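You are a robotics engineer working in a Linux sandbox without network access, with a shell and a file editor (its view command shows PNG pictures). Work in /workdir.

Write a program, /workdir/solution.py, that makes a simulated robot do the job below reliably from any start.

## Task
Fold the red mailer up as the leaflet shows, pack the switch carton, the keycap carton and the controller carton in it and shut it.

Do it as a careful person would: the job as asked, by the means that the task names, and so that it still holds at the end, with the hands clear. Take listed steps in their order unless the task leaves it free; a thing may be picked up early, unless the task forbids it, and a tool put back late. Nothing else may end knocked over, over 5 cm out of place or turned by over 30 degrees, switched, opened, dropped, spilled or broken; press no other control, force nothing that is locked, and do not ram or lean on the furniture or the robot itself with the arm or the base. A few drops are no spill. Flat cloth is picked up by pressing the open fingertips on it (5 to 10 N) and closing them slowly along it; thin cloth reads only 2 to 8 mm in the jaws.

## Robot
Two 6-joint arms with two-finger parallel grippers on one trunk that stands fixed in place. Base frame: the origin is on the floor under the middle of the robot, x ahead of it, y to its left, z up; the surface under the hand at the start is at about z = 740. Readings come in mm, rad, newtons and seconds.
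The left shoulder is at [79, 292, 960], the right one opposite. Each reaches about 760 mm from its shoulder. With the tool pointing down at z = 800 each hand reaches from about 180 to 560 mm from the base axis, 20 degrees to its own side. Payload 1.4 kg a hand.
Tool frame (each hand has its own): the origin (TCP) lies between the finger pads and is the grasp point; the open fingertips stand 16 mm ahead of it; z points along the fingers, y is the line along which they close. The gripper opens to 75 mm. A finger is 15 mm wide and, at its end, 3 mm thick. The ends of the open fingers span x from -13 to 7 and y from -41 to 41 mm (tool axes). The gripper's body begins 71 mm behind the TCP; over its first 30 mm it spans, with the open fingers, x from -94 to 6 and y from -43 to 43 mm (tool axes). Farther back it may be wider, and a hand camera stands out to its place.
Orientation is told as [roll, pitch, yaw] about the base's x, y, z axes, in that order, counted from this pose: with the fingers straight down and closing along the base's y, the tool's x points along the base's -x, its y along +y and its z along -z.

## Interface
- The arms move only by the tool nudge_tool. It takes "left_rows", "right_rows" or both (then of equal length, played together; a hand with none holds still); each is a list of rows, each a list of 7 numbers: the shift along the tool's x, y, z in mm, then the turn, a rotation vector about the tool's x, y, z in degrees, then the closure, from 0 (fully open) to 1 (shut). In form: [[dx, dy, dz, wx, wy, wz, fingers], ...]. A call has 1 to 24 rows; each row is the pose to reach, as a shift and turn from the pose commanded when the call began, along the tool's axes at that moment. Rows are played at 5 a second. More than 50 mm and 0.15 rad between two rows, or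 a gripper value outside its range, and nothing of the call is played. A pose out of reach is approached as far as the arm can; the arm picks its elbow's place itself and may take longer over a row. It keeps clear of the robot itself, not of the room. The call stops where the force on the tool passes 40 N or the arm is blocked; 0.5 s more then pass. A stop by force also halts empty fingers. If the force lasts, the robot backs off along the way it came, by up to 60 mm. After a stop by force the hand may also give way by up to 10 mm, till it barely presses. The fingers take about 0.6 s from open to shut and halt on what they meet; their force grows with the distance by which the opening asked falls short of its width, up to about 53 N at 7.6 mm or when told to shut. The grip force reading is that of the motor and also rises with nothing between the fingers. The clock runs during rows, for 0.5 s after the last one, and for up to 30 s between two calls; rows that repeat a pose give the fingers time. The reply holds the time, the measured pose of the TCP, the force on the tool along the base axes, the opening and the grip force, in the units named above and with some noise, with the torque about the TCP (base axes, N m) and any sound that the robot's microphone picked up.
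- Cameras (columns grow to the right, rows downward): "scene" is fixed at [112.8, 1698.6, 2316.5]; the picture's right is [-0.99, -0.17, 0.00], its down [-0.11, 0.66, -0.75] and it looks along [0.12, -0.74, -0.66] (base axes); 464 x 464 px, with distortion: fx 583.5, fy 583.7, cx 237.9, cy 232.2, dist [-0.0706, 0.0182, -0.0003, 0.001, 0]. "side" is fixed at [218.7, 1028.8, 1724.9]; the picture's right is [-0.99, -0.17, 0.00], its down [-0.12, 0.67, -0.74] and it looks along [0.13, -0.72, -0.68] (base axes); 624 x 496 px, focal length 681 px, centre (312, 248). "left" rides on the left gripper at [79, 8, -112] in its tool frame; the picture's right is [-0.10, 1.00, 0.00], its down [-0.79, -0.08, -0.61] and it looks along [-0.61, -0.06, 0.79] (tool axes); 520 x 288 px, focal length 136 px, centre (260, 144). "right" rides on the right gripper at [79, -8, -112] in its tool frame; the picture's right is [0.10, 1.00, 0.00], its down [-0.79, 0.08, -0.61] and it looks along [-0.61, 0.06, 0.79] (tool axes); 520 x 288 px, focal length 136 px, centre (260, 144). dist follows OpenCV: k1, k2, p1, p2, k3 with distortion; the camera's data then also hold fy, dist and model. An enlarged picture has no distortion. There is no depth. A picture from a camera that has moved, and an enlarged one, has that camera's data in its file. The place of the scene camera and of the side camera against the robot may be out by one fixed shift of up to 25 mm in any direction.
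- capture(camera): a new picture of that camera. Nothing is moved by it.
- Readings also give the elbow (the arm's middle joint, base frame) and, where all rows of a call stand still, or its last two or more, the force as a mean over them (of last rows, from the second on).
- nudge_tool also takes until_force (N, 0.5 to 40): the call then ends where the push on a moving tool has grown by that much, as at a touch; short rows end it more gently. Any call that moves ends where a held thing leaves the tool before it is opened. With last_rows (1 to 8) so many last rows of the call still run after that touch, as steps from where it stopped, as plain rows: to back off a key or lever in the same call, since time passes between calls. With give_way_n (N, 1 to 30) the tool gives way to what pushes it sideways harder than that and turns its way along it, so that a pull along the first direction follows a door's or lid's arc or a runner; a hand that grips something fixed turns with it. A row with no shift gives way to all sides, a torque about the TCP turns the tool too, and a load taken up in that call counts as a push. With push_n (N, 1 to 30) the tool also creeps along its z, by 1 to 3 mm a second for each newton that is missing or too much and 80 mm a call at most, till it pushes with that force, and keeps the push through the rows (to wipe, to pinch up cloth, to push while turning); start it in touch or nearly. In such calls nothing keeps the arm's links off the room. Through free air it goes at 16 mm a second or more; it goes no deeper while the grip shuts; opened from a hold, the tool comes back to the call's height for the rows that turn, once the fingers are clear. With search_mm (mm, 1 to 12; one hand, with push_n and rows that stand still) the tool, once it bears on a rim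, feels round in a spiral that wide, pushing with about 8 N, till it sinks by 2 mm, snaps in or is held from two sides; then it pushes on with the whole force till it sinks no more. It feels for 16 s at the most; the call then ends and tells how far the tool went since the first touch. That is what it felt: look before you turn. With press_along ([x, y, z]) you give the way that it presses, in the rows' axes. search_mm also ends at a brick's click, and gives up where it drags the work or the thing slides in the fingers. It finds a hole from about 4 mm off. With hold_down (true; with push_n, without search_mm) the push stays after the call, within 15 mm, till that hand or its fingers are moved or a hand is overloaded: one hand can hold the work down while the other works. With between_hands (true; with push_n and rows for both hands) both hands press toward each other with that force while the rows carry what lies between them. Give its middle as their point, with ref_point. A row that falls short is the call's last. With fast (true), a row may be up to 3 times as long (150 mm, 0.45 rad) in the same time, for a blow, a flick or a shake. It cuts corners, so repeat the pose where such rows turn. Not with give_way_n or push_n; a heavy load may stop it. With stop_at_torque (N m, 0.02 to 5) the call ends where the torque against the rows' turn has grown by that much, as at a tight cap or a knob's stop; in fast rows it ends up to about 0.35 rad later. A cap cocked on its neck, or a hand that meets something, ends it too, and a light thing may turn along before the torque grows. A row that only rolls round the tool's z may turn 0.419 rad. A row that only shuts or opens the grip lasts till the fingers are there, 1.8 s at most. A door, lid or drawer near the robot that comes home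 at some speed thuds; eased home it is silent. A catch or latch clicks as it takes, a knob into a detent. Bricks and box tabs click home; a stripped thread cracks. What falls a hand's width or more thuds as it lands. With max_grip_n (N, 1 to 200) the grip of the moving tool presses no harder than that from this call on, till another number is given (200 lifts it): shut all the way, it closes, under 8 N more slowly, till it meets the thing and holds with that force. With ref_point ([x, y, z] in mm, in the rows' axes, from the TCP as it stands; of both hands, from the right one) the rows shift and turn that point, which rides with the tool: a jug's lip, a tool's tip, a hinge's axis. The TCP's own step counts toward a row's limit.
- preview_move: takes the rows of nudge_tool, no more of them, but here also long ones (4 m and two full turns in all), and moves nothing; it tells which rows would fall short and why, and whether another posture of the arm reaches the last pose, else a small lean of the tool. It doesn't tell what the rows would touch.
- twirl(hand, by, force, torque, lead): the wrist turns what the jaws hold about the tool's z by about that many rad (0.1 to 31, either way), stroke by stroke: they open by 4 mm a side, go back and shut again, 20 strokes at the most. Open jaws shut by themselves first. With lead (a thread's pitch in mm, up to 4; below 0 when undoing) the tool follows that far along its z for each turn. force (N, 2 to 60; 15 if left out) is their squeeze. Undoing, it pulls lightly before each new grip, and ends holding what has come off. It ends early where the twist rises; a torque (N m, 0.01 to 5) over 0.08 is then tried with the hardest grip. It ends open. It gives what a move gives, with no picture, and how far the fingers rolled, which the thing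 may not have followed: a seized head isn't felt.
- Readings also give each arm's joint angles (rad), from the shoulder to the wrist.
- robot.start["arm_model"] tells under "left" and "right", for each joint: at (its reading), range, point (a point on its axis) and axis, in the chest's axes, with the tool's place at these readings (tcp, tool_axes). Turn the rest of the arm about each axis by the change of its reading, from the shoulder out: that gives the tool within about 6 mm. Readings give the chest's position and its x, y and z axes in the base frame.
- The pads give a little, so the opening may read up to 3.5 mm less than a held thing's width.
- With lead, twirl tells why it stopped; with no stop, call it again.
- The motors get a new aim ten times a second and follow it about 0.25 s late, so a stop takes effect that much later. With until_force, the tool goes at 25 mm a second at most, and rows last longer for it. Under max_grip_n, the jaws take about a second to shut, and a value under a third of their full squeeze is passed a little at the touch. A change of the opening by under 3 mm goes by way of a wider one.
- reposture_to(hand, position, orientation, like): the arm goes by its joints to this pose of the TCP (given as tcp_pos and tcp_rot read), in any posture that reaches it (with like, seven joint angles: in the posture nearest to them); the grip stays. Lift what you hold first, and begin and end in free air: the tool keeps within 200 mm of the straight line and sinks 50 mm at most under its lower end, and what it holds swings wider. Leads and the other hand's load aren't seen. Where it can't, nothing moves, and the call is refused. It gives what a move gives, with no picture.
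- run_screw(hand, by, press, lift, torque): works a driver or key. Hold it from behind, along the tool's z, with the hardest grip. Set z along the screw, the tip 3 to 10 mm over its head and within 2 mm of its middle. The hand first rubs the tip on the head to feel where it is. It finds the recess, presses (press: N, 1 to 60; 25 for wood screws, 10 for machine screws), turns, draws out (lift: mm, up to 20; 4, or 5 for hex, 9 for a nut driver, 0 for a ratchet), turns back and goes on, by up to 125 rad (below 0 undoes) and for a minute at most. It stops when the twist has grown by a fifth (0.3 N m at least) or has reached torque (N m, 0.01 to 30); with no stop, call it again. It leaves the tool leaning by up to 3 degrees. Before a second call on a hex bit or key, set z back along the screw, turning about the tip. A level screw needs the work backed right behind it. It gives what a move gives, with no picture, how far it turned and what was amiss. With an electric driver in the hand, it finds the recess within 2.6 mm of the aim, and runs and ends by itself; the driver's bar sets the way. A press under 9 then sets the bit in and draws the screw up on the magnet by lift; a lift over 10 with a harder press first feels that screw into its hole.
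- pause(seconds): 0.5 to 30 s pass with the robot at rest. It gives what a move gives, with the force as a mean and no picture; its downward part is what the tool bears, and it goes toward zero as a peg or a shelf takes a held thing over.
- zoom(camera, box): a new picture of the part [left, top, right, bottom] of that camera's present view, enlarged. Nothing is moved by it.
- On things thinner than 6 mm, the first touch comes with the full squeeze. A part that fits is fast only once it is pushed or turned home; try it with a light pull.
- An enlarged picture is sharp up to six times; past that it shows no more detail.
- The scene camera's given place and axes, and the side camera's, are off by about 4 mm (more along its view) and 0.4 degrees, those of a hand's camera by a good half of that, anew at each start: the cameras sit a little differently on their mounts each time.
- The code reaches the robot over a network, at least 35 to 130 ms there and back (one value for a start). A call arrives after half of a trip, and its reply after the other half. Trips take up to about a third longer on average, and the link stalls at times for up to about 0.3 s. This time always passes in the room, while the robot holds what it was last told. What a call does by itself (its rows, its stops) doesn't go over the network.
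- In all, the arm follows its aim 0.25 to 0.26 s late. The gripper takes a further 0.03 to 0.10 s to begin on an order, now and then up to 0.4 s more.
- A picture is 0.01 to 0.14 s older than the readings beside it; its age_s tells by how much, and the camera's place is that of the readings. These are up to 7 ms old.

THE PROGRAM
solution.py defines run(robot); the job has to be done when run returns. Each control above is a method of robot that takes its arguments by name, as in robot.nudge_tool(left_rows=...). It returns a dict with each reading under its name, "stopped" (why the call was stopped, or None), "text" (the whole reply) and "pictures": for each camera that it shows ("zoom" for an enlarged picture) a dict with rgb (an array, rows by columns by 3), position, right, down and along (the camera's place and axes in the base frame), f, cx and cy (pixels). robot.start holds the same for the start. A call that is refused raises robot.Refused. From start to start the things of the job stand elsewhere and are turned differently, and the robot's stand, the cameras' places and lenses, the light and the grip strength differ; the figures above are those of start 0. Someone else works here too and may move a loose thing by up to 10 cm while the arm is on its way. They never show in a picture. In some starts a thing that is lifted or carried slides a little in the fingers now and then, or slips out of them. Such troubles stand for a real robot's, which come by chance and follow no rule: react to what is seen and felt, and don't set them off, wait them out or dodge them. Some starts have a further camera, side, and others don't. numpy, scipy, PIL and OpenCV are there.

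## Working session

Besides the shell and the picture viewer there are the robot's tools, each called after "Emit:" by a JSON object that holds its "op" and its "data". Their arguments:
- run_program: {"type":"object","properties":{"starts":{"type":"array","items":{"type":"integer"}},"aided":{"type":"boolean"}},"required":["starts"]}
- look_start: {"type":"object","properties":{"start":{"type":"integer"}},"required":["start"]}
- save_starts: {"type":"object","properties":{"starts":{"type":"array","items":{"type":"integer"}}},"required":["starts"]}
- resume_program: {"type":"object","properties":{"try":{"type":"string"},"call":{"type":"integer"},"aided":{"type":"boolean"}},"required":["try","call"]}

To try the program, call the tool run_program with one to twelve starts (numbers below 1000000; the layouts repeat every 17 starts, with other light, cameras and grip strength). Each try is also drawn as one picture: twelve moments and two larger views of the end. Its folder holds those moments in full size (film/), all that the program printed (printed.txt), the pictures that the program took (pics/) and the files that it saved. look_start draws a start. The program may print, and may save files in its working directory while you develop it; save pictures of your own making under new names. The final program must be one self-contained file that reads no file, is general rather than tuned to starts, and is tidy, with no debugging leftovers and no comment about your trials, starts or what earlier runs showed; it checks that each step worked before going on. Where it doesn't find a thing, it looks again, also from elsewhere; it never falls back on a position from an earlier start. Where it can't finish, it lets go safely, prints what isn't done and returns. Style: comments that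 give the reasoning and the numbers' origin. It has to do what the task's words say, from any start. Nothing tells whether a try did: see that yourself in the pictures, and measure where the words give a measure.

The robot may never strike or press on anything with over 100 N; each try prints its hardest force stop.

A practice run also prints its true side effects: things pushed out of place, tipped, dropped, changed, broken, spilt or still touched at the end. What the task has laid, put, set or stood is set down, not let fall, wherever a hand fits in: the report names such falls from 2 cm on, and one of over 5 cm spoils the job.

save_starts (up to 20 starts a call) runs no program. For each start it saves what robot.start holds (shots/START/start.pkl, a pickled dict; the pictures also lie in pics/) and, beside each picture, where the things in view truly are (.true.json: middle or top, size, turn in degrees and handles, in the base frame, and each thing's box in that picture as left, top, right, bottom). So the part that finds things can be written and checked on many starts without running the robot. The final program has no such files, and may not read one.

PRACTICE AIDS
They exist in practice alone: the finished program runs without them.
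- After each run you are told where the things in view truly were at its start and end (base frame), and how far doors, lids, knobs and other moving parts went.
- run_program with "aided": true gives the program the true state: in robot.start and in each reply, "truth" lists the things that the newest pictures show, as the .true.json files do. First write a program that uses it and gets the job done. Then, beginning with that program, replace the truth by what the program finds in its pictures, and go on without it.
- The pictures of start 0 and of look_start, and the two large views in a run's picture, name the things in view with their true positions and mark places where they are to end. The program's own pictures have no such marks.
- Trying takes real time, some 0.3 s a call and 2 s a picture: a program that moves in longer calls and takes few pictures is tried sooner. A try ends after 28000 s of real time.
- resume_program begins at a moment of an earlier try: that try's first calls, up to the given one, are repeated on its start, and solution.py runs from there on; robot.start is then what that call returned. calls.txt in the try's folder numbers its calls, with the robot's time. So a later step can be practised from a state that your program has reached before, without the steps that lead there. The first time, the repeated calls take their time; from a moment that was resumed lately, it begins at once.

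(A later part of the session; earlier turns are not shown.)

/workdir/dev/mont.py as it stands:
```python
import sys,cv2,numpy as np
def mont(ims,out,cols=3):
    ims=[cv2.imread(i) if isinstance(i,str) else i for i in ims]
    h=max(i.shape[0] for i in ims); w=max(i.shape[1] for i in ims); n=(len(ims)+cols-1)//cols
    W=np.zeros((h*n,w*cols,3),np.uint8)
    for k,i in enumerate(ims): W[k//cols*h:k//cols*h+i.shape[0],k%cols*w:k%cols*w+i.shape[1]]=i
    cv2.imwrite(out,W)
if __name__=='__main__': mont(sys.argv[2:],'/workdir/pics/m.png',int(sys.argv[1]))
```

View /workdir/runs/103_start314/film.png

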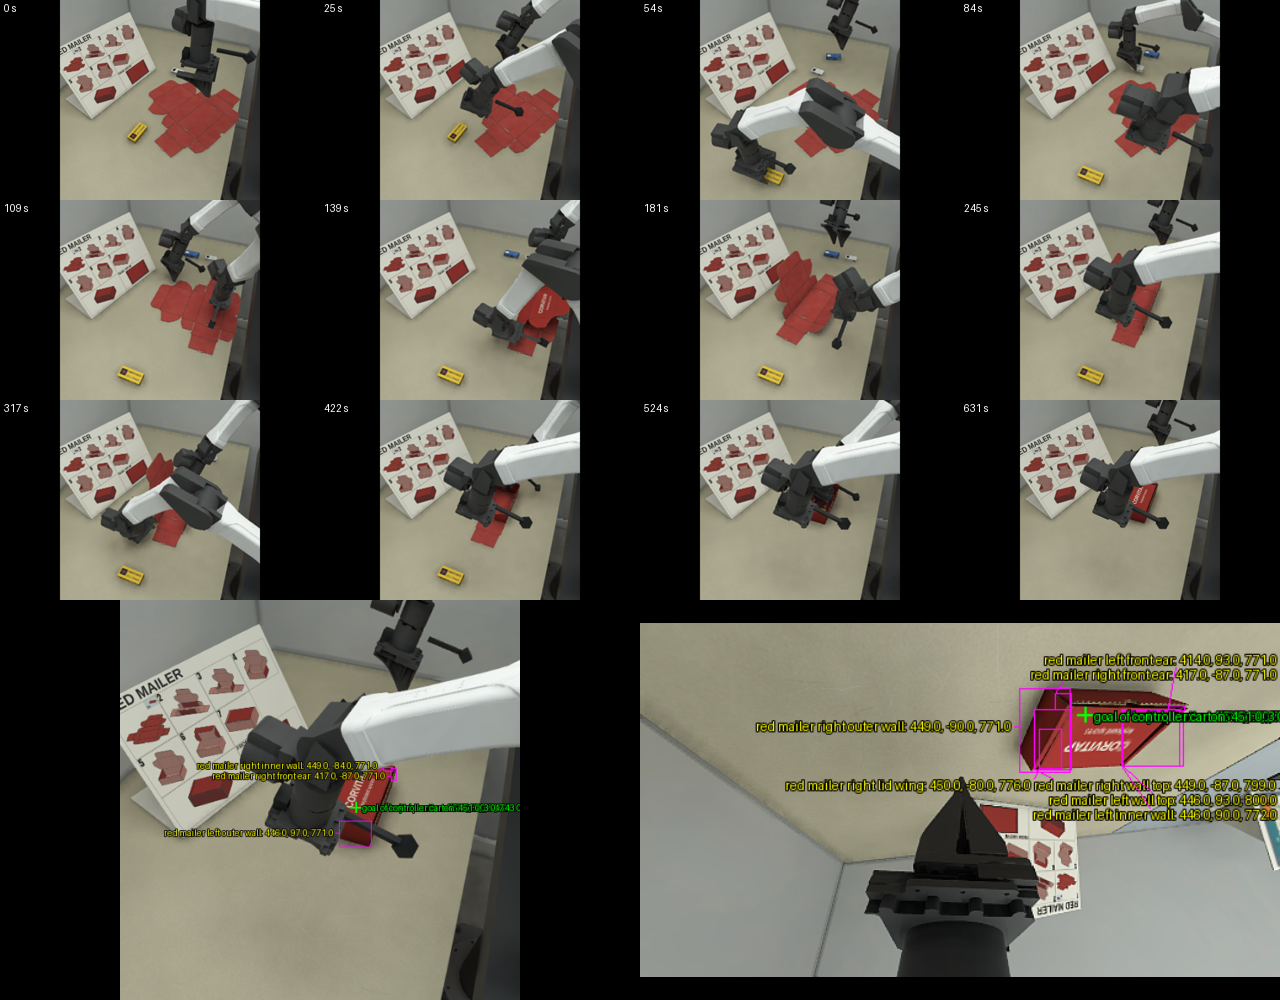

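```bash
cd /workdir; ls runs/103_start308 runs/103_start308/pics | head -120 | tr '\n' ' '; echo; sed -n 245,325p runs/103_start308/calls.txt | cut -c1-200; cat src/i_pack.py src/g_cartons.py
```

```text
runs/103_start308: calls.txt film film.png pics printed.txt solution.py  runs/103_start308/pics: 000_left.json 000_left.png 000_right.json 000_right.png 000_scene.json 000_scene.png 000_side.json 000_side.png 001_left.json 001_left.png 002_right.json 002_right.png 005_zoom.json 005_zoom.png 006_zoom.json 006_zoom.png 007_left.json 007_left.png 008_right.json 008_right.png 011_left.json 011_left.png 012_right.json 012_right.png 014_left.json 014_left.png 015_right.json 015_right.png 017_left.json 017_left.png 018_right.json 018_right.png 021_left.json 021_left.png 022_right.json 022_right.png 024_left.json 024_left.png 025_right.json 025_right.png 028_left.json 028_left.png 029_right.json 029_right.png 031_left.json 031_left.png 032_right.json 032_right.png 035_left.json 035_left.png 036_right.json 036_right.png 038_left.json 038_left.png 039_right.json 039_right.png 041_left.json 041_left.png 042_right.json 042_right.png 045_zoom.json 045_zoom.png 055_left.json 055_left.png 056_right.json 056_right.png 059_zoom.json 059_zoom.png 069_left.json 069_left.png 070_right.json 070_right.png 073_zoom.json 073_zoom.png 083_left.json 083_left.png 084_right.json 084_right.png 091_left.json 091_left.png 092_right.json 092_right.png 098_left.json 098_left.png 099_right.json 099_right.png 118_left.json 118_left.png 119_right.json 119_right.png 125_left.json 125_left.png 126_right.json 126_right.png 140_left.json 140_left.png 141_right.json 141_right.png 143_left.json 143_left.png 144_right.json 144_right.png 151_left.json 151_left.png 152_right.json 152_right.png 161_left.json 161_left.png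 162_right.json 162_right.png 164_left.json 
245 489.8 s nudge_tool
246 492.3 s nudge_tool
247 495.1 s nudge_tool
248 497.4 s nudge_tool
249 498.8 s nudge_tool
250 502.1 s nudge_tool
251 503.4 s reposture_to
252 505.0 s nudge_tool
253 507.0 s nudge_tool
254 508.0 s nudge_tool
255 509.6 s nudge_tool
256 510.8 s nudge_tool
257 512.3 s nudge_tool
258 513.5 s nudge_tool
259 515.6 s nudge_tool
260 516.4 s reposture_to
261 517.8 s nudge_tool
262 518.6 s reposture_to
263 522.2 s nudge_tool
264 522.3 s capture
265 522.4 s capture
266 525.7 s nudge_tool
267 525.8 s zoom
268 527.5 s nudge_tool
269 531.0 s nudge_tool
270 532.0 s nudge_tool
271 533.8 s nudge_tool
272 536.0 s nudge_tool
273 537.9 s nudge_tool
274 539.3 s nudge_tool
275 541.3 s nudge_tool
276 543.0 s nudge_tool
277 543.1 s capture
278 543.2 s capture
279 546.5 s nudge_tool
280 546.5 s zoom
281 548.0 s nudge_tool
282 551.3 s nudge_tool
283 552.1 s nudge_tool
284 554.1 s nudge_tool
285 556.3 s nudge_tool
286 558.7 s nudge_tool
287 560.3 s nudge_tool
288 562.3 s nudge_tool
289 563.9 s nudge_tool
290 564.0 s capture
291 564.1 s capture
292 567.7 s nudge_tool
293 567.7 s zoom
294 569.4 s nudge_tool
295 572.5 s nudge_tool
296 573.3 s nudge_tool
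297 575.1 s nudge_tool
298 577.8 s nudge_tool
299 579.6 s nudge_tool
300 581.2 s nudge_tool
301 583.6 s nudge_tool
302 585.3 s nudge_tool
303 585.4 s capture
304 585.4 s capture
305 590.7 s nudge_tool
306 593.7 s nudge_tool
307 598.0 s nudge_tool
308 600.7 s nudge_tool
309 602.8 s nudge_tool
310 604.6 s nudge_tool
311 609.8 s nudge_tool
312 609.9 s capture
313 610.0 s capture
314 615.2 s nudge_tool
315 618.2 s nudge_tool
316 622.2 s nudge_tool
317 624.1 s nudge_tool
318 625.1 s nudge_tool
319 626.5 s nudge_tool
320 627.5 s nudge_tool
321 632.2 s nudge_tool
322 634.8 s nudge_tool
323 636.2 s nudge_tool
324 640.8 s pause
325 642.6 s nudge_tool
# ----------------------------------------------------------------------------------------- packing
# Where across the tray each carton goes. The thick fingers fit between the side walls only within
# 40 mm of the middle, or within 55 mm if they lean 12 degrees toward it. The last carton needs a gap
# of 48 mm for itself and the fingers; this leaves it 62, and 14 mm on each side for the wings.

BERTHS = {'switch': -51, 'keycap': 50, 'controller': -1}
PACKING_PITCH = 25      # keeps the fingers' back off the lid and their front off the front wall


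def pack(rig, name):
    """Set a carton down in the tray, lengthwise, and clear of where the tuck and the wings will come."""
    hand = pick(rig, name, [PACKING_PITCH]).hand
    berth = BERTHS[name] * SIDE[hand]
    lean = -12 * round(berth / 50)

    def over(u, above, v=5, lean=lean):
        return shifted(grip_on(PACKING_PITCH, lean, above), (u, v, 0))

    rig.move(hand, over(180, LOW, -20, 0))
    check_held(rig)
    rig.brought.add(name)
    rig.move(hand, over(150, HIGH, -20, 0), over(berth, HIGH, -10), over(berth, 70), over(berth, 70))
    check_held(rig)
    rig.move(hand, *[over(berth, above) for above in (50, 30, 15, 6, CARD, CARD)])
    if rig.lag(hand)[2] < -7:
        raise Trouble(f'the {name} carton caught on something')
    rig.grip([hand], rig.width(hand) + 7)
    del rig.cartons[name]
    rig.carrying = None
    rig.move(hand, over(berth, 30), over(berth, 70), over(berth, 85, -25), over(150, 95, -25, 0))


def in_tray(rig, name):
    """Whether a carton was brought there and a good part of its top is seen between the walls."""
    if name not in rig.brought or name in rig.cartons:
        return False
    width, length, height = SIZES[name]
    u, v = np.meshgrid(np.arange(-84, 85, 2.0), np.arange(-48, 49, 2.0))
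    points = apply(rig.box, np.dstack([u, v, np.full_like(u, CARD + height)]))
    beside = apply(rig.box, np.dstack([u + 130 * np.sign(u), v, 0 * u]))
    seen = False
    for shot in rig.shots:
        bare = shot.at(shot.background, beside) > 0.9
        if bare.sum() > 100:
            table = np.log(np.median(shot.at(shot.rgb, beside)[bare], 0) + 3)
            seen = seen | (shot.at(carton_pixels(shot, name, table)[0], points) > 0.5)
    seen = cv2.morphologyEx(np.atleast_2d(seen).astype('u1'), cv2.MORPH_OPEN, np.ones((5, 5), 'u1'))
    return 4 * seen.sum() > 0.3 * width * length


# ------------------------------------------------------------------------------------- the cartons
# A carton's frame is laid like the mailer's: u across it, v along it.

SIZES = {'switch': (38, 80, 19), 'keycap': (40, 80, 16), 'controller': (32, 60, 16)}
# The hand's outermost points (camera, rails, motor) and the corner of the robot's own shelf, with room.
HAND_HULL = np.array([[107, 0, -122], [88, 0, -103], *product((-94, 6), (-43, 43), (-71, -94)), [-74, 0, -160]])
SHELF_X, SHELF_Z = 190, 862
SURVEY_VIEWS = (Way((380, 270, 170), held(), gap=0), Way((350, 480, 150), held(0, 15)),
                Way((240, 400, 170), held(10, 15)))
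# Beside the work and clear of the hands, in easy reach for packing: (x, distance from the middle).
PARKING = list(product((480, 370, 425), (375, 425)))
# How high a carton is carried over the other cartons, and over the 62 mm walls even if it sags in the fingers.
LOW, HIGH = 26, 96
# How a carton is taken: `gap` is the opening on the way down, or 0 for a fingertip on its top.
Grip = namedtuple('Grip', 'hand name frame pitch gap')


def carton_pixels(shot, name, table):
    """Which pixels have a carton's colour, and which tell anything at all (black ones don't).

    Blue against red, as a logarithm and counted from the table's own, is -1.3 for the yellow
    carton, 1.2 for the blue one and 0.2 for the white one."""
    R, G, B = (np.log(cv2.GaussianBlur(shot.rgb, (0, 0), 0.7) + 3) - table).transpose(2, 0, 1)
    own = {'switch': (B - R < -0.45) & (G - R > -0.4), 'keycap': B - R > 0.55,
           'controller': (B - R > 0.09) & (B - R < 0.5)}[name]
    known = np.maximum(R, B) > -0.85
    return own & known, known


def find_carton(shots, name, middle=(420, 0), reach=(300, 520), mm=2.5, doubted=()):
    """A carton's pose from its patch in a top view, or None; patches at `doubted` places come last.

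    The view is laid at half the carton's height: a slanted look then widens the patch alike to both
    sides, by up to that height."""
    width, length, height = SIZES[name]
    x, y = np.meshgrid(*[centre + np.arange(-half, half, mm) for centre, half in zip(middle, reach)])
    points, votes = np.dstack([x, y, np.full_like(x, TABLE + height / 2)]), 0
    for shot in shots:
        bare = (shot.at(shot.background, points) > 0.9) & (x > 280) & (x < max(560, middle[0] + 60))
        if bare.sum() > 100:
            table = np.log(np.median(shot.at(shot.rgb, points)[bare], 0) + 3)
            own, known = carton_pixels(shot, name, table)
            distance = np.linalg.norm(points - shot.camera[:3, 3], axis=2) / 300
            votes = votes + shot.at(2.0 * own - known, points) / distance ** 4
    patches = np.atleast_2d(votes > 0).astype('u1')
    for operation, span in ((cv2.MORPH_CLOSE, 8), (cv2.MORPH_OPEN, 5)):     # bridge the print, then drop specks
        patches = cv2.morphologyEx(patches, operation, np.ones((int(span / mm) | 1,) * 2, 'u1'))
    best, found = np.inf, None
    for outline in cv2.findContours(patches, cv2.RETR_EXTERNAL, cv2.CHAIN_APPROX_NONE)[0]:
        centre, sides, angle = cv2.minAreaRect(outline)
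        if min(sides) > 2:
            place, size = np.array([x[0, 0], y[0, 0]]) + mm * np.array(centre), (np.sort(sides) + 1) * mm
            likely = np.clip(size, (width + 3, length + 3), (width + height, length + height))
            unlike = 1.5 * np.abs(np.log(size / likely)).sum() + 1 - cv2.contourArea(outline) / np.prod(sides)
            rank = unlike + sum(np.linalg.norm(place - other) < 30 for other in doubted)
            if unlike < 0.7 and rank < best:
                best, found = rank, on_table(*place, angle + 90 * (sides[0] > sides[1]))
    return found


def survey(rig, names):
    """Look over the table from several places for these cartons. They are a little different each time."""
    aside = 20 * (len(rig.doubted) % 3 - 1)
    shots = [shot for way in SURVEY_VIEWS for shot in shots_from(rig, shifted(way, (aside, 0, aside)), AHEAD)]
    for name in names:
        carton = find_carton(shots, name, doubted=rig.doubted)
        if carton is not None:
            rig.cartons[name] = carton


def usable(rig, hand, way, frame, bend=0.7):
    """Whether a waypoint keeps the hand off the shelf, the joints off their limits and the elbow bent.
    A bend of 0.7 rad leaves 30 mm of reach to spare: a carton seen from near may lie a little elsewhere."""
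    arm, T = rig.arm[hand], rig.resolve(hand, way, frame).pose
    hull = apply(T, HAND_HULL)
    if ((hull[:, 0] < SHELF_X) & (hull[:, 2] < SHELF_Z)).any():
        return False
    q, miss = arm.readings_for(T, arm.chain.at)
    return miss < 1 and np.minimum(q - arm.chain.low, arm.chain.high - q).min() > 0.1 and q[2] > bend


def grip_on(pitch, lean=0, above=0, gap=None):
    """The fingers across a carton, their ends 4 mm over the table. Pitched fingers are set back so
    that they cross the middle of its sides; leaning ones are raised for the lower finger's sake."""
    return Way((0, -26 * sin(pitch), 4 + 22 * sin(abs(lean)) + above), held(lean, pitch), gap=gap)


def choose_grip(rig, name, carton, pitches):
    """The first way in which a hand can take a carton or else lay a fingertip on it, or None.

    Closing fingers turn a carton square to themselves, so they may come 20 degrees askew.
    A fingertip that is pitched by more than 37 degrees has too little hold on it.
    """
    hand = 'left' if carton[1, 3] > 0 else 'right'
    ends = sorted((carton, carton @ pose(R=rz(180))), key=lambda frame: -frame[0, 1])
    grips = [Grip(hand, name, end @ pose(R=rz(skew)), pitch, min(SIZES[name][0] + 24 + 0.6 * abs(skew), FULL_GAP))
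             for skew, pitch, end in product((0, -20, 20), pitches, ends)]
    touches = [Grip(hand, name, on_table(*carton[:2, 3], -90), pitch, 0) for pitch in (-16, 0, 25, 37)]
    for bend, grip in product((0.7, 0.35), grips + touches):
        ways = [grip_on(grip.pitch, 0, z) if grip.gap else Way((0, 0, 10 + z), held(0, grip.pitch)) for z in (60, 0)]
        if all(usable(rig, hand, way, grip.frame, bend) for way in ways):
            return grip
    return None


def slide_nearer(rig, grip):
    """Slide a carton under a fingertip, by up to 10 cm, toward where it can be taken whichever way it lies."""
    carton, turn = rig.cartons[grip.name], held(0, grip.pitch)
    frame, top = on_table(*carton[:2, 3], -90), np.array([0, 0, SIZES[grip.name][2]])
    way = np.array([375 - abs(carton[1, 3]), 440 - carton[0, 3], 0])
    way *= min(1, 100 / np.linalg.norm(way))
    stroke = [sliding(top + share * way, turn, way, 5) for share in np.linspace(0.2, 1, 5)]
    rig.move(grip.hand, *land(top, turn, 5), *stroke, Way(top + way, turn), Way(top + way + [0, 0, 45], turn),
             frame=frame)
    rig.cartons[grip.name] = pose(frame[:3, :3] @ (way * [SIDE[grip.hand], 1, 1])) @ carton


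def look_closely(rig, name, pitches):
    """Hover over a carton and see it from near. Tell the grip, or None if it does not lie as expected."""
    carton = rig.cartons.pop(name)
    grip = choose_grip(rig, name, carton, pitches)
    if grip:
        rig.swing(grip.hand, grip_on(grip.pitch, 0, 60, FULL_GAP), grip.frame)
        seen = find_carton([rig.shot(grip.hand, [160, 10, 360, 170])], name, carton[:2, 3], (90, 90), 1)
        if seen is not None:
            rig.cartons[name] = seen = seen @ pose(R=rz(180 * (seen[:3, 0] @ carton[:3, 0] < 0)))
            return grip._replace(frame=seen @ inv(carton) @ grip.frame) if near(seen, carton, 25, 15) else None
    rig.doubted.append(carton[:2, 3])
    return None


def pick(rig, name, pitches):
    """Take a carton up, with a close look just before."""
    for _ in range(8):
        if name not in rig.cartons:
            survey(rig, [name])
        grip = name in rig.cartons and look_closely(rig, name, pitches)
        if grip and not grip.gap:
            slide_nearer(rig, grip)
        elif grip:
            hand, _, frame, pitch, gap = grip
            rig.move(hand, *[grip_on(pitch, 0, above, gap) for above in (28, 12, 0, 0)], frame=frame)
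            rig.grip([hand], 0, 20)
            if 12 < rig.width(hand) < SIZES[name][0] + 6:
                rig.carrying = grip
                rig.move(hand, grip_on(pitch, 0, LOW), frame=frame)
                return grip
            rig.grip([hand], FULL_GAP)
            rig.move(hand, grip_on(pitch, 0, 60), frame=frame)
    raise Trouble(f'the {name} carton could not be found and picked up')


def check_held(rig):
    if rig.width(rig.carrying.hand) < 12:
        raise Trouble(f'the {rig.carrying.name} carton slipped out')


def set_down(rig, spot):
    hand, name, _, pitch, _ = rig.carrying
    rig.move(hand, *[grip_on(pitch, 0, above) for above in (LOW, 8, 1, 0)], frame=spot)
    check_held(rig)
    rig.grip([hand], rig.width(hand) + 16)
    rig.cartons[name], rig.carrying = spot, None
    rig.move(hand, grip_on(pitch, 0, 30), grip_on(pitch, 0, 60), frame=spot)


def put_back(rig):
    """After a mishap with a carton: set it down where it was taken or, if it is lost, forget where that was."""
    hand, name, frame, pitch, _ = rig.carrying
    try:
        rig.grip([hand], 0, 20)     # a stop halts the fingers, so they may stand open round nothing
        check_held(rig)
        rise = pose([0, 0, max(0, TABLE + HIGH + 4 - rig.arm[hand].tip()[2])])
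        rig.move(hand, Row(rise @ rig.arm[hand].true_pose(), np.zeros(6), None), grip_on(pitch, 0, HIGH), frame=frame)
        rig.resync(hand)
        set_down(rig, frame)
    except Trouble as trouble:
        print(f'While putting the {name} carton back: {trouble}')
        del rig.cartons[name]
        rig.carrying = None


def footprint(name, carton):
    width, length, _ = SIZES[name]
    return apply(carton, [(u * width, v * length, 0) for u, v in product((-0.5, 0, 0.5), np.linspace(-0.5, 0.5, 5))])


def parked(rig, name):
    carton = rig.cartons.get(name, AHEAD)
    return 355 < carton[0, 3] < 500 and 360 < abs(carton[1, 3]) < 440 and abs(carton[0, 1]) > cos(20)


def park(rig, name):
    """Move a carton out of the way of the folding, to the first place that leaves room for the fingers."""
    hand, _, _, pitch, _ = pick(rig, name, (0, 12, 25, 37, 46))     # any flatter, the camera would meet the table
    others = np.vstack([apply(rig.box, place_rim(panel_poses(rig.fold).values(), RIM))]
                       + [footprint(other, carton) for other, carton in rig.cartons.items() if other != name])

    def room(spot):
        gaps = np.linalg.norm(footprint(name, spot)[:, None, :2] - others[:, :2], axis=2)
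        return min(gaps.min(), 25) if usable(rig, hand, grip_on(pitch, 0, 60), spot) else -1

    set_down(rig, max((on_table(x, -SIDE[hand] * y, -90) for x, y in PARKING), key=room))
```

```bash
cd /workdir; ls runs/103_start314/pics/*.png | tail -18 | tr '\n' ' '; echo; ls runs/103_start308/pics/*.png | tail -32 | tr '\n' ' '; sed -n 225,262p runs/103_start308/calls.txt | tr '\n' ';'; ls runs/103_start308/film
```

```text
runs/103_start314/pics/265_right.png runs/103_start314/pics/269_zoom.png runs/103_start314/pics/279_left.png runs/103_start314/pics/280_right.png runs/103_start314/pics/282_zoom.png runs/103_start314/pics/293_left.png runs/103_start314/pics/294_right.png runs/103_start314/pics/296_zoom.png runs/103_start314/pics/307_left.png runs/103_start314/pics/308_right.png runs/103_start314/pics/317_left.png runs/103_start314/pics/318_right.png runs/103_start314/pics/333_left.png runs/103_start314/pics/334_right.png runs/103_start314/pics/356_left.png runs/103_start314/pics/357_right.png runs/103_start314/pics/359_left.png runs/103_start314/pics/360_right.png 
runs/103_start308/pics/245_left.png runs/103_start308/pics/246_right.png runs/103_start308/pics/267_left.png runs/103_start308/pics/268_right.png runs/103_start308/pics/270_left.png runs/103_start308/pics/271_right.png runs/103_start308/pics/279_left.png runs/103_start308/pics/280_right.png runs/103_start308/pics/282_zoom.png runs/103_start308/pics/305_left.png runs/103_start308/pics/306_right.png runs/103_start308/pics/308_zoom.png runs/103_start308/pics/319_left.png runs/103_start308/pics/320_right.png runs/103_start308/pics/322_zoom.png runs/103_start308/pics/333_left.png runs/103_start308/pics/334_right.png runs/103_start308/pics/336_zoom.png runs/103_start308/pics/346_left.png runs/103_start308/pics/347_right.png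 runs/103_start308/pics/356_left.png runs/103_start308/pics/357_right.png runs/103_start308/pics/372_left.png runs/103_start308/pics/373_right.png runs/103_start308/pics/395_left.png runs/103_start308/pics/396_right.png runs/103_start308/pics/398_left.png runs/103_start308/pics/399_right.png runs/103_start308/pics/407_left.png runs/103_start308/pics/408_right.png runs/103_start308/pics/410_left.png runs/103_start308/pics/411_right.png 225 457.2 s nudge_tool;226 460.4 s nudge_tool;227 462.9 s nudge_tool;228 463.0 s capture;229 463.1 s capture;230 465.7 s nudge_tool;231 465.8 s capture;232 465.9 s capture;233 468.4 s nudge_tool;234 471.8 s nudge_tool;235 474.2 s nudge_tool;236 476.0 s nudge_tool;237 478.4 s nudge_tool;238 480.1 s nudge_tool;239 480.1 s capture;240 480.2 s capture;241 483.6 s nudge_tool;242 483.7 s zoom;243 485.8 s nudge_tool;244 489.0 s nudge_tool;245 489.8 s nudge_tool;246 492.3 s nudge_tool;247 495.1 s nudge_tool;248 497.4 s nudge_tool;249 498.8 s nudge_tool;250 502.1 s nudge_tool;251 503.4 s reposture_to;252 505.0 s nudge_tool;253 507.0 s nudge_tool;254 508.0 s nudge_tool;255 509.6 s nudge_tool;256 510.8 s nudge_tool;257 512.3 s nudge_tool;258 513.5 s nudge_tool;259 515.6 s nudge_tool;260 516.4 s reposture_to;261 517.8 s nudge_tool;262 518.6 s reposture_to;00_0s.png
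01_32s.png
02_58s.png
03_92s.png
04_120s.png
05_154s.png
06_201s.png
07_264s.png
08_338s.png
09_478s.png
10_591s.png
11_710s.png
```

```bash
cd /workdir; A=runs/103_start314/pics; B=runs/103_start308/pics; python3 dev/mont.py 3 $A/307_left.png $A/308_right.png $A/317_left.png $B/279_left.png $B/280_right.png $B/282_zoom.png $B/305_left.png $B/306_right.png $B/308_zoom.png $B/319_left.png $B/320_right.png $B/346_left.png; cat src/b_arm.py
```

```text
# -------------------------------------------------------------------------------------------- arms

TOOL_DOWN = np.diag([-1.0, 1.0, -1.0])      # the attitude from which the readings count
TIP = np.array([1.0, 0.0, 16.0])            # middle of the shut fingers' flat end, tool frame
FULL_GAP = 75.0
JOINTS = [0, 1, 3, 4, 5, 6]                 # the third joint of the readings never moves
# Measured on the arms: how far friction leaves each joint behind its command (rad), and the
# joints' spring rates (N m per rad).
STICK = np.array([0.003, 0.0065, 0.005, 0.004, 0.004, 0.004])
SPRING = np.array([80.0, 80.0, 80.0, 10.0, 10.0, 10.0])
# An arm's errors, as their usual value and spread: for each joint an offset, a bend per N m of
# weight and a backlash; then the tool's pose on the wrist and the arm's pose on the trunk.
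ERROR_MEAN = np.r_[np.zeros(6), 0, 0.001, 0, 0.006, 0.006, 0, 0, 0, 0, [0.001] * 3, np.zeros(12)]
ERROR_SPREAD = np.r_[np.radians([0.5, 0.7, 0.7, 1.4, 1.4, 1.4]), 0.0005, 0.001, 0.001, 0.004, 0.004, 0.003,
                     [0.001] * 6, [0.7] * 3, np.radians([0.25] * 3), [2.0] * 3, np.radians([0.7, 0.7, 0.2])]
BACKLASH_TORQUE = np.array([1, 1, 1, 0.05, 0.03, 0.01])     # N m that take a joint's play up


def read_pose(reply, hand):
    return pose(reply[hand + '_tcp_pos'], Rotation.from_euler('xyz', reply[hand + '_tcp_rot']).as_matrix() @ TOOL_DOWN)


def camera_pose(picture):
    axes = np.c_[picture['right'], picture['down'], picture['along']]
    return pose(picture['position'], Rotation.from_matrix(axes).as_matrix())


class Chain:
    """The joints of one arm as robot.start describes them."""

    def __init__(self, model, chest):
        self.at = np.array(model['at'])[JOINTS]
        self.low, self.high = np.array(model['range'])[JOINTS].T
        self.points = np.array(model['point'])[JOINTS] + chest
        self.axes = np.array([unit(a) for a in np.array(model['axis'])[JOINTS]])
        self.tool = pose(model['tcp'] + chest, Rotation.from_matrix(np.transpose(model['tool_axes'])).as_matrix())

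    def forward(self, q):
        """The tool's pose, its Jacobian and the places of the joints."""
        R, shift, places, axes = np.eye(3), ZERO, np.zeros((6, 3)), np.zeros((6, 3))
        for i in range(6):
            places[i], axes[i] = R @ self.points[i] + shift, R @ self.axes[i]
            R = R @ rotation(self.axes[i] * (q[i] - self.at[i]))
            shift = places[i] - R @ self.points[i]
        T = pose(shift, R) @ self.tool
        return T, np.r_[np.cross(axes, T[:3, 3] - places).T, axes.T], places

    def inverse(self, T, q):
        """The joint angles near q for a tool pose, and by how much they miss it (1 rad as 200 mm)."""
        weight = np.array([1, 1, 1, 200, 200, 200.0])
        for _ in range(40):
            reached, J, _ = self.forward(q)
            miss, J = difference(T, reached) * weight, J * weight[:, None]
            if np.linalg.norm(miss) < 0.05:
                break
            step = np.linalg.solve(J.T @ J + 25 * np.eye(6), J.T @ miss)
            q = np.clip(q + step * min(1, 0.4 / np.abs(step).max()), self.low, self.high)
        return q, np.linalg.norm(miss)


class Arm:
    """Where a soft arm truly is for its readings, and what to command to bring it somewhere."""

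    def __init__(self, hand, start):
        self.chain = Chain(start['arm_model'][hand], np.array(start['chest position']))
        self.errors = ERROR_MEAN
        self.q = self.chain.at
        self.camera = inv(read_pose(start, hand)) @ camera_pose(start['pictures'][hand])
        self.gap = FULL_GAP
        self.settle(read_pose(start, hand))

    def settle(self, command):
        """Take the present pose as the aim, as the robot does after a stop."""
        self.command, self.aim, self.load = command, self.true_pose(), np.zeros(6)
        self.q_aim, self.trailing = self.q, np.zeros(6)

    def weight_torque(self, q):
        """N m on each joint, for upper arm, forearm, wrist and gripper of 1.5, 1, 0.8 and 0.9 kg."""
        T, J, at = self.chain.forward(q)
        links = ((1, 1.5, (at[1] + at[2]) / 2), (2, 1.0, (at[2] + at[3]) / 2),
                 (3, 0.8, at[4]), (5, 0.9, (2 * at[5] + T[:3, 3]) / 3))
        return np.array([sum(kg * np.cross(middle - at[i], [0, 0, -0.00981]) @ J[3:, i]
                             for joint, kg, middle in links if joint >= i) for i in range(6)])

    @staticmethod
    def bend(errors, torque):
        return errors[:6] + errors[6:12] * torque + errors[12:18] * np.tanh(torque / BACKLASH_TORQUE)

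    def mount(self, errors):
        return pose(self.chain.points[0]) @ twist(errors[24:]) @ pose(-self.chain.points[0])

    def pose_with(self, errors, q, torque):
        return self.mount(errors) @ self.chain.forward(q + self.bend(errors, torque))[0] @ twist(errors[18:24])

    def true_pose(self, q=None):
        q = self.q if q is None else q
        return self.pose_with(self.errors, q, self.weight_torque(q))

    def tip(self):
        return apply(self.true_pose(), TIP)

    def readings_for(self, T, guess):
        wanted = inv(self.mount(self.errors)) @ T @ inv(twist(self.errors[18:24]))
        q, miss = self.chain.inverse(wanted, guess + self.errors[:6])
        return q - self.bend(self.errors, self.weight_torque(q)), miss

    def plan(self, T, load):
        """The command that brings the tool truly to T while it exerts a force and a moment at TIP."""
        q, miss = self.readings_for(T, self.q_aim)
        if miss > 2:
            raise Trouble('a pose is out of reach')
        tool, J, _ = self.chain.forward(q)
        at_tip = np.r_[J[:3] + np.cross(J[3:].T, tool[:3, :3] @ TIP).T, J[3:]]
        self.trailing = np.clip(self.trailing + (q - self.q_aim) / 0.004, -1, 1)
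        self.aim, self.load, self.q_aim = T, load, q
        self.command = self.chain.forward(q + at_tip.T @ load / 1000 / SPRING + STICK * self.trailing)[0]
        return self.command


# A waypoint: the tool's point `part` goes to `place` with the attitude `turn` and exerts `force`
# there; `gap` is the opening (None: as before) and `also` holds further pairs of force and part.
# Waypoints are written for the right hand in the mailer's frame and mirrored for the left hand.
Way = namedtuple('Way', 'place turn force part gap also', defaults=(ZERO, TIP, None, ()))
Row = namedtuple('Row', 'pose load gap')
# The frame of a mailer that lies square in front of the robot, with its origin under the trunk.
AHEAD = on_table(0, 0, -90)


def held(lean=0, pitch=0, yaw=0):
    """The right hand's attitude. All 0: fingers down, their wide back toward the lid, closing along u.

    lean tips the wrist outward, pitch tips it toward the robot, yaw turns the fingers' back inward.
    """
    return ry(lean) @ rx(pitch) @ rz(yaw) @ np.array([[0, -1, 0], [-1, 0, 0], [0, 0, -1.0]])


def shifted(way, shift, force=ZERO):
    return way._replace(place=np.add(way.place, shift), force=force, also=())


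def stretched(rows, count):
    """The same rows, some of them repeated, so that there are `count` of them."""
    return [rows[((i + 1) * len(rows) - 1) // count] for i in range(count)]


class Rig:
    """The robot, and what is known of the things in front of it."""

    def __init__(self, robot):
        self.robot = robot
        self.arm = {hand: Arm(hand, robot.start) for hand in HANDS}
        self.box = AHEAD        # the mailer's frame
        self.fold = {}          # crease angles; those not named are flat
        self.cartons = {}       # name -> pose of each carton that is not packed yet
        self.doubted = []       # places where a carton was sought in vain
        self.brought = set()    # the cartons that have been carried over the tray
        self.pressed = set()    # the side walls that have been pressed home
        self.carrying = None    # how the carton in the fingers was taken
        self.shots = []         # the pictures of the last look
        self.clicked = False
        self.read(robot.start)

    def read(self, reply):
        if 'left_tcp_pos' in reply:
            self.reply = reply
            for hand, arm in self.arm.items():
                arm.q = np.array(reply[hand + '_joint angles'])[JOINTS]
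        self.clicked |= 'click' in reply['text']
        return reply

    def call(self, control, **arguments):
        try:
            return self.read(getattr(self.robot, control)(**arguments))
        except self.robot.Refused as refusal:
            raise Trouble(f'{control} was refused: {refusal}') from refusal

    def width(self, hand):
        return self.reply[hand + '_gripper_width']

    def lag(self, hand):
        """How far the fingertips stay behind their aim, along the axes of that hand's waypoints."""
        return (apply(self.arm[hand].aim, TIP) - self.arm[hand].tip()) @ self.box[:3, :3] * [SIDE[hand], 1, 1]

    def resolve(self, hand, way, frame=None):
        """A waypoint as the TCP's pose in the base frame and the force and moment at TIP."""
        frame = self.box if frame is None else frame
        M, Y = frame[:3, :3] @ np.diag([SIDE[hand], 1, 1]), np.diag([1, SIDE[hand], 1])
        R = M @ way.turn @ Y
        load = sum(np.r_[M @ force, np.cross(R @ Y @ (part - TIP), M @ force)]
                   for force, part in ((way.force, way.part), *way.also))
        return Row(pose(frame[:3, 3] + M @ way.place - R @ Y @ way.part, R), load, way.gap)

    def legs(self, hand, ways, frame=None):
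        """For each waypoint the rows that lead to it: 35 mm, 0.11 rad, 3 N or 12 mm of opening a row."""
        arm = self.arm[hand]
        last, legs = Row(arm.aim, arm.load, arm.gap), []
        for way in ways:
            goal = way if isinstance(way, Row) else self.resolve(hand, way, frame)
            goal = goal._replace(gap=last.gap if goal.gap is None else goal.gap)
            step = difference(goal.pose, last.pose)
            effort = np.linalg.norm((goal.load - last.load) * [1, 1, 0.6, 0.005, 0.005, 0.005])
            count = int(np.ceil(max(1, np.linalg.norm(step[:3]) / 35 + effort / 3,
                                    np.linalg.norm(step[3:]) / 0.11 + effort / 4, abs(goal.gap - last.gap) / 12)))
            legs.append([Row(blend(last.pose, goal.pose, s), last.load + s * (goal.load - last.load),
                             last.gap + s * (goal.gap - last.gap)) for s in np.arange(1, count + 1) / count])
            last = goal
        return legs

    def move(self, hand, *ways, **options):
        self.move_both({hand: ways}, **options)

    def mirror(self, *ways, **options):
        self.move_both({hand: ways for hand in HANDS}, **options)

    def move_both(self, ways, frame=None, in_step=False, **options):
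        """Each hand follows its waypoints; in step, they pass each pair of them at the same moment."""
        legs = {hand: self.legs(hand, ways[hand], frame) for hand in ways}
        if in_step:
            counts = [max(map(len, pair)) for pair in zip(*legs.values())]
            legs = {hand: [stretched(leg, count) for leg, count in zip(legs[hand], counts)] for hand in legs}
        self.play({hand: sum(legs[hand], []) for hand in legs}, **options)

    def swing(self, hand, way, frame=None):
        """Go through free air by the joints; near the end of the reach a straight line may leave it."""
        arm, goal = self.arm[hand], self.resolve(hand, way, frame)
        turns = arm.readings_for(goal.pose, arm.chain.at)[0] - arm.q_aim
        shares = np.linspace(0, 1, 2 + int(np.abs(turns).max() / 0.1))[1:-1]
        self.move(hand, *[goal._replace(pose=arm.true_pose(arm.q_aim + s * turns)) for s in shares], goal, goal)

    def grip(self, hands, gap, force=200, rows=4):
        """Set the opening where the hands stand; the squeeze stays limited to `force` from here on."""
        paths = {hand: [Row(self.arm[hand].aim, self.arm[hand].load, gap)] * rows for hand in hands}
        self.play(paths, max_grip_n=force)

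    def play(self, paths, **options):
        """Send rows to the robot. They are all planned first, so nothing moves if one is out of reach."""
        arms = {hand: copy(self.arm[hand]) for hand in paths}
        steps = []
        for i in range(max(map(len, paths.values()))):
            rows = {hand: path[min(i, len(path) - 1)] for hand, path in paths.items()}
            before = {hand: arm.command for hand, arm in arms.items()}
            jumps = np.array([difference(arm.plan(*rows[hand][:2]), before[hand]) for hand, arm in arms.items()])
            parts = 1 + int((np.linalg.norm(jumps.reshape(-1, 2, 3), axis=2) / [49, 0.147]).max())    # a row's limits
            steps += [{hand: (blend(before[hand], arm.command, (k + 1) / parts), rows[hand].gap)
                       for hand, arm in arms.items()} for k in range(parts)]
        for first in range(0, len(steps), 24):
            self.send(steps[first:first + 24], options)
        for hand, arm in arms.items():
            arm.q, arm.gap = self.arm[hand].q, paths[hand][-1].gap
            self.arm[hand] = arm

    def send(self, steps, options):
        arguments = {}
        for hand in steps[0]:
            moves = [(inv(self.arm[hand].command) @ step[hand][0], step[hand][1]) for step in steps]
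            arguments[hand + '_rows'] = [np.r_[T[:3, 3], np.degrees(rotation_vector(T[:3, :3])),
                                               np.clip(1 - gap / FULL_GAP, 0, 1)].tolist() for T, gap in moves]
        reply = self.call('nudge_tool', **arguments, **options)
        for hand, (command, gap) in steps[-1].items():
            self.arm[hand].command, self.arm[hand].gap = command, gap
        if reply['stopped'] or 'out of reach' in reply['text']:
            for hand, arm in self.arm.items():
                arm.settle(read_pose(reply, hand))
            why = reply['stopped'] or 'a hand fell short of its pose'
            raise Slipped(why) if 'left the tool' in why else Trouble(why)

    def resync(self, hand):
        """Rows count from the robot's own command, which a stop leaves some millimetres from the
        readings. A move to an absolute pose makes that command known again."""
        command = self.arm[hand].command
        self.call('reposture_to', hand=hand, position=command[:3, 3].tolist(),
                  orientation=Rotation.from_matrix(command[:3, :3] @ TOOL_DOWN).as_euler('xyz').tolist(),
                  like=list(self.reply[hand + '_joint angles']))

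    def wait(self, seconds):
        self.call('pause', seconds=seconds)

    def shot(self, hand, box=None):
        """A picture from a hand's camera, or an enlarged part of it."""
        if box is None:
            picture = self.call('capture', camera=hand)['pictures'][hand]
        else:
            picture = self.call('zoom', camera=hand, box=box)['pictures']['zoom']
        return Shot(picture, self.arm[hand].true_pose() @ self.arm[hand].camera)
```

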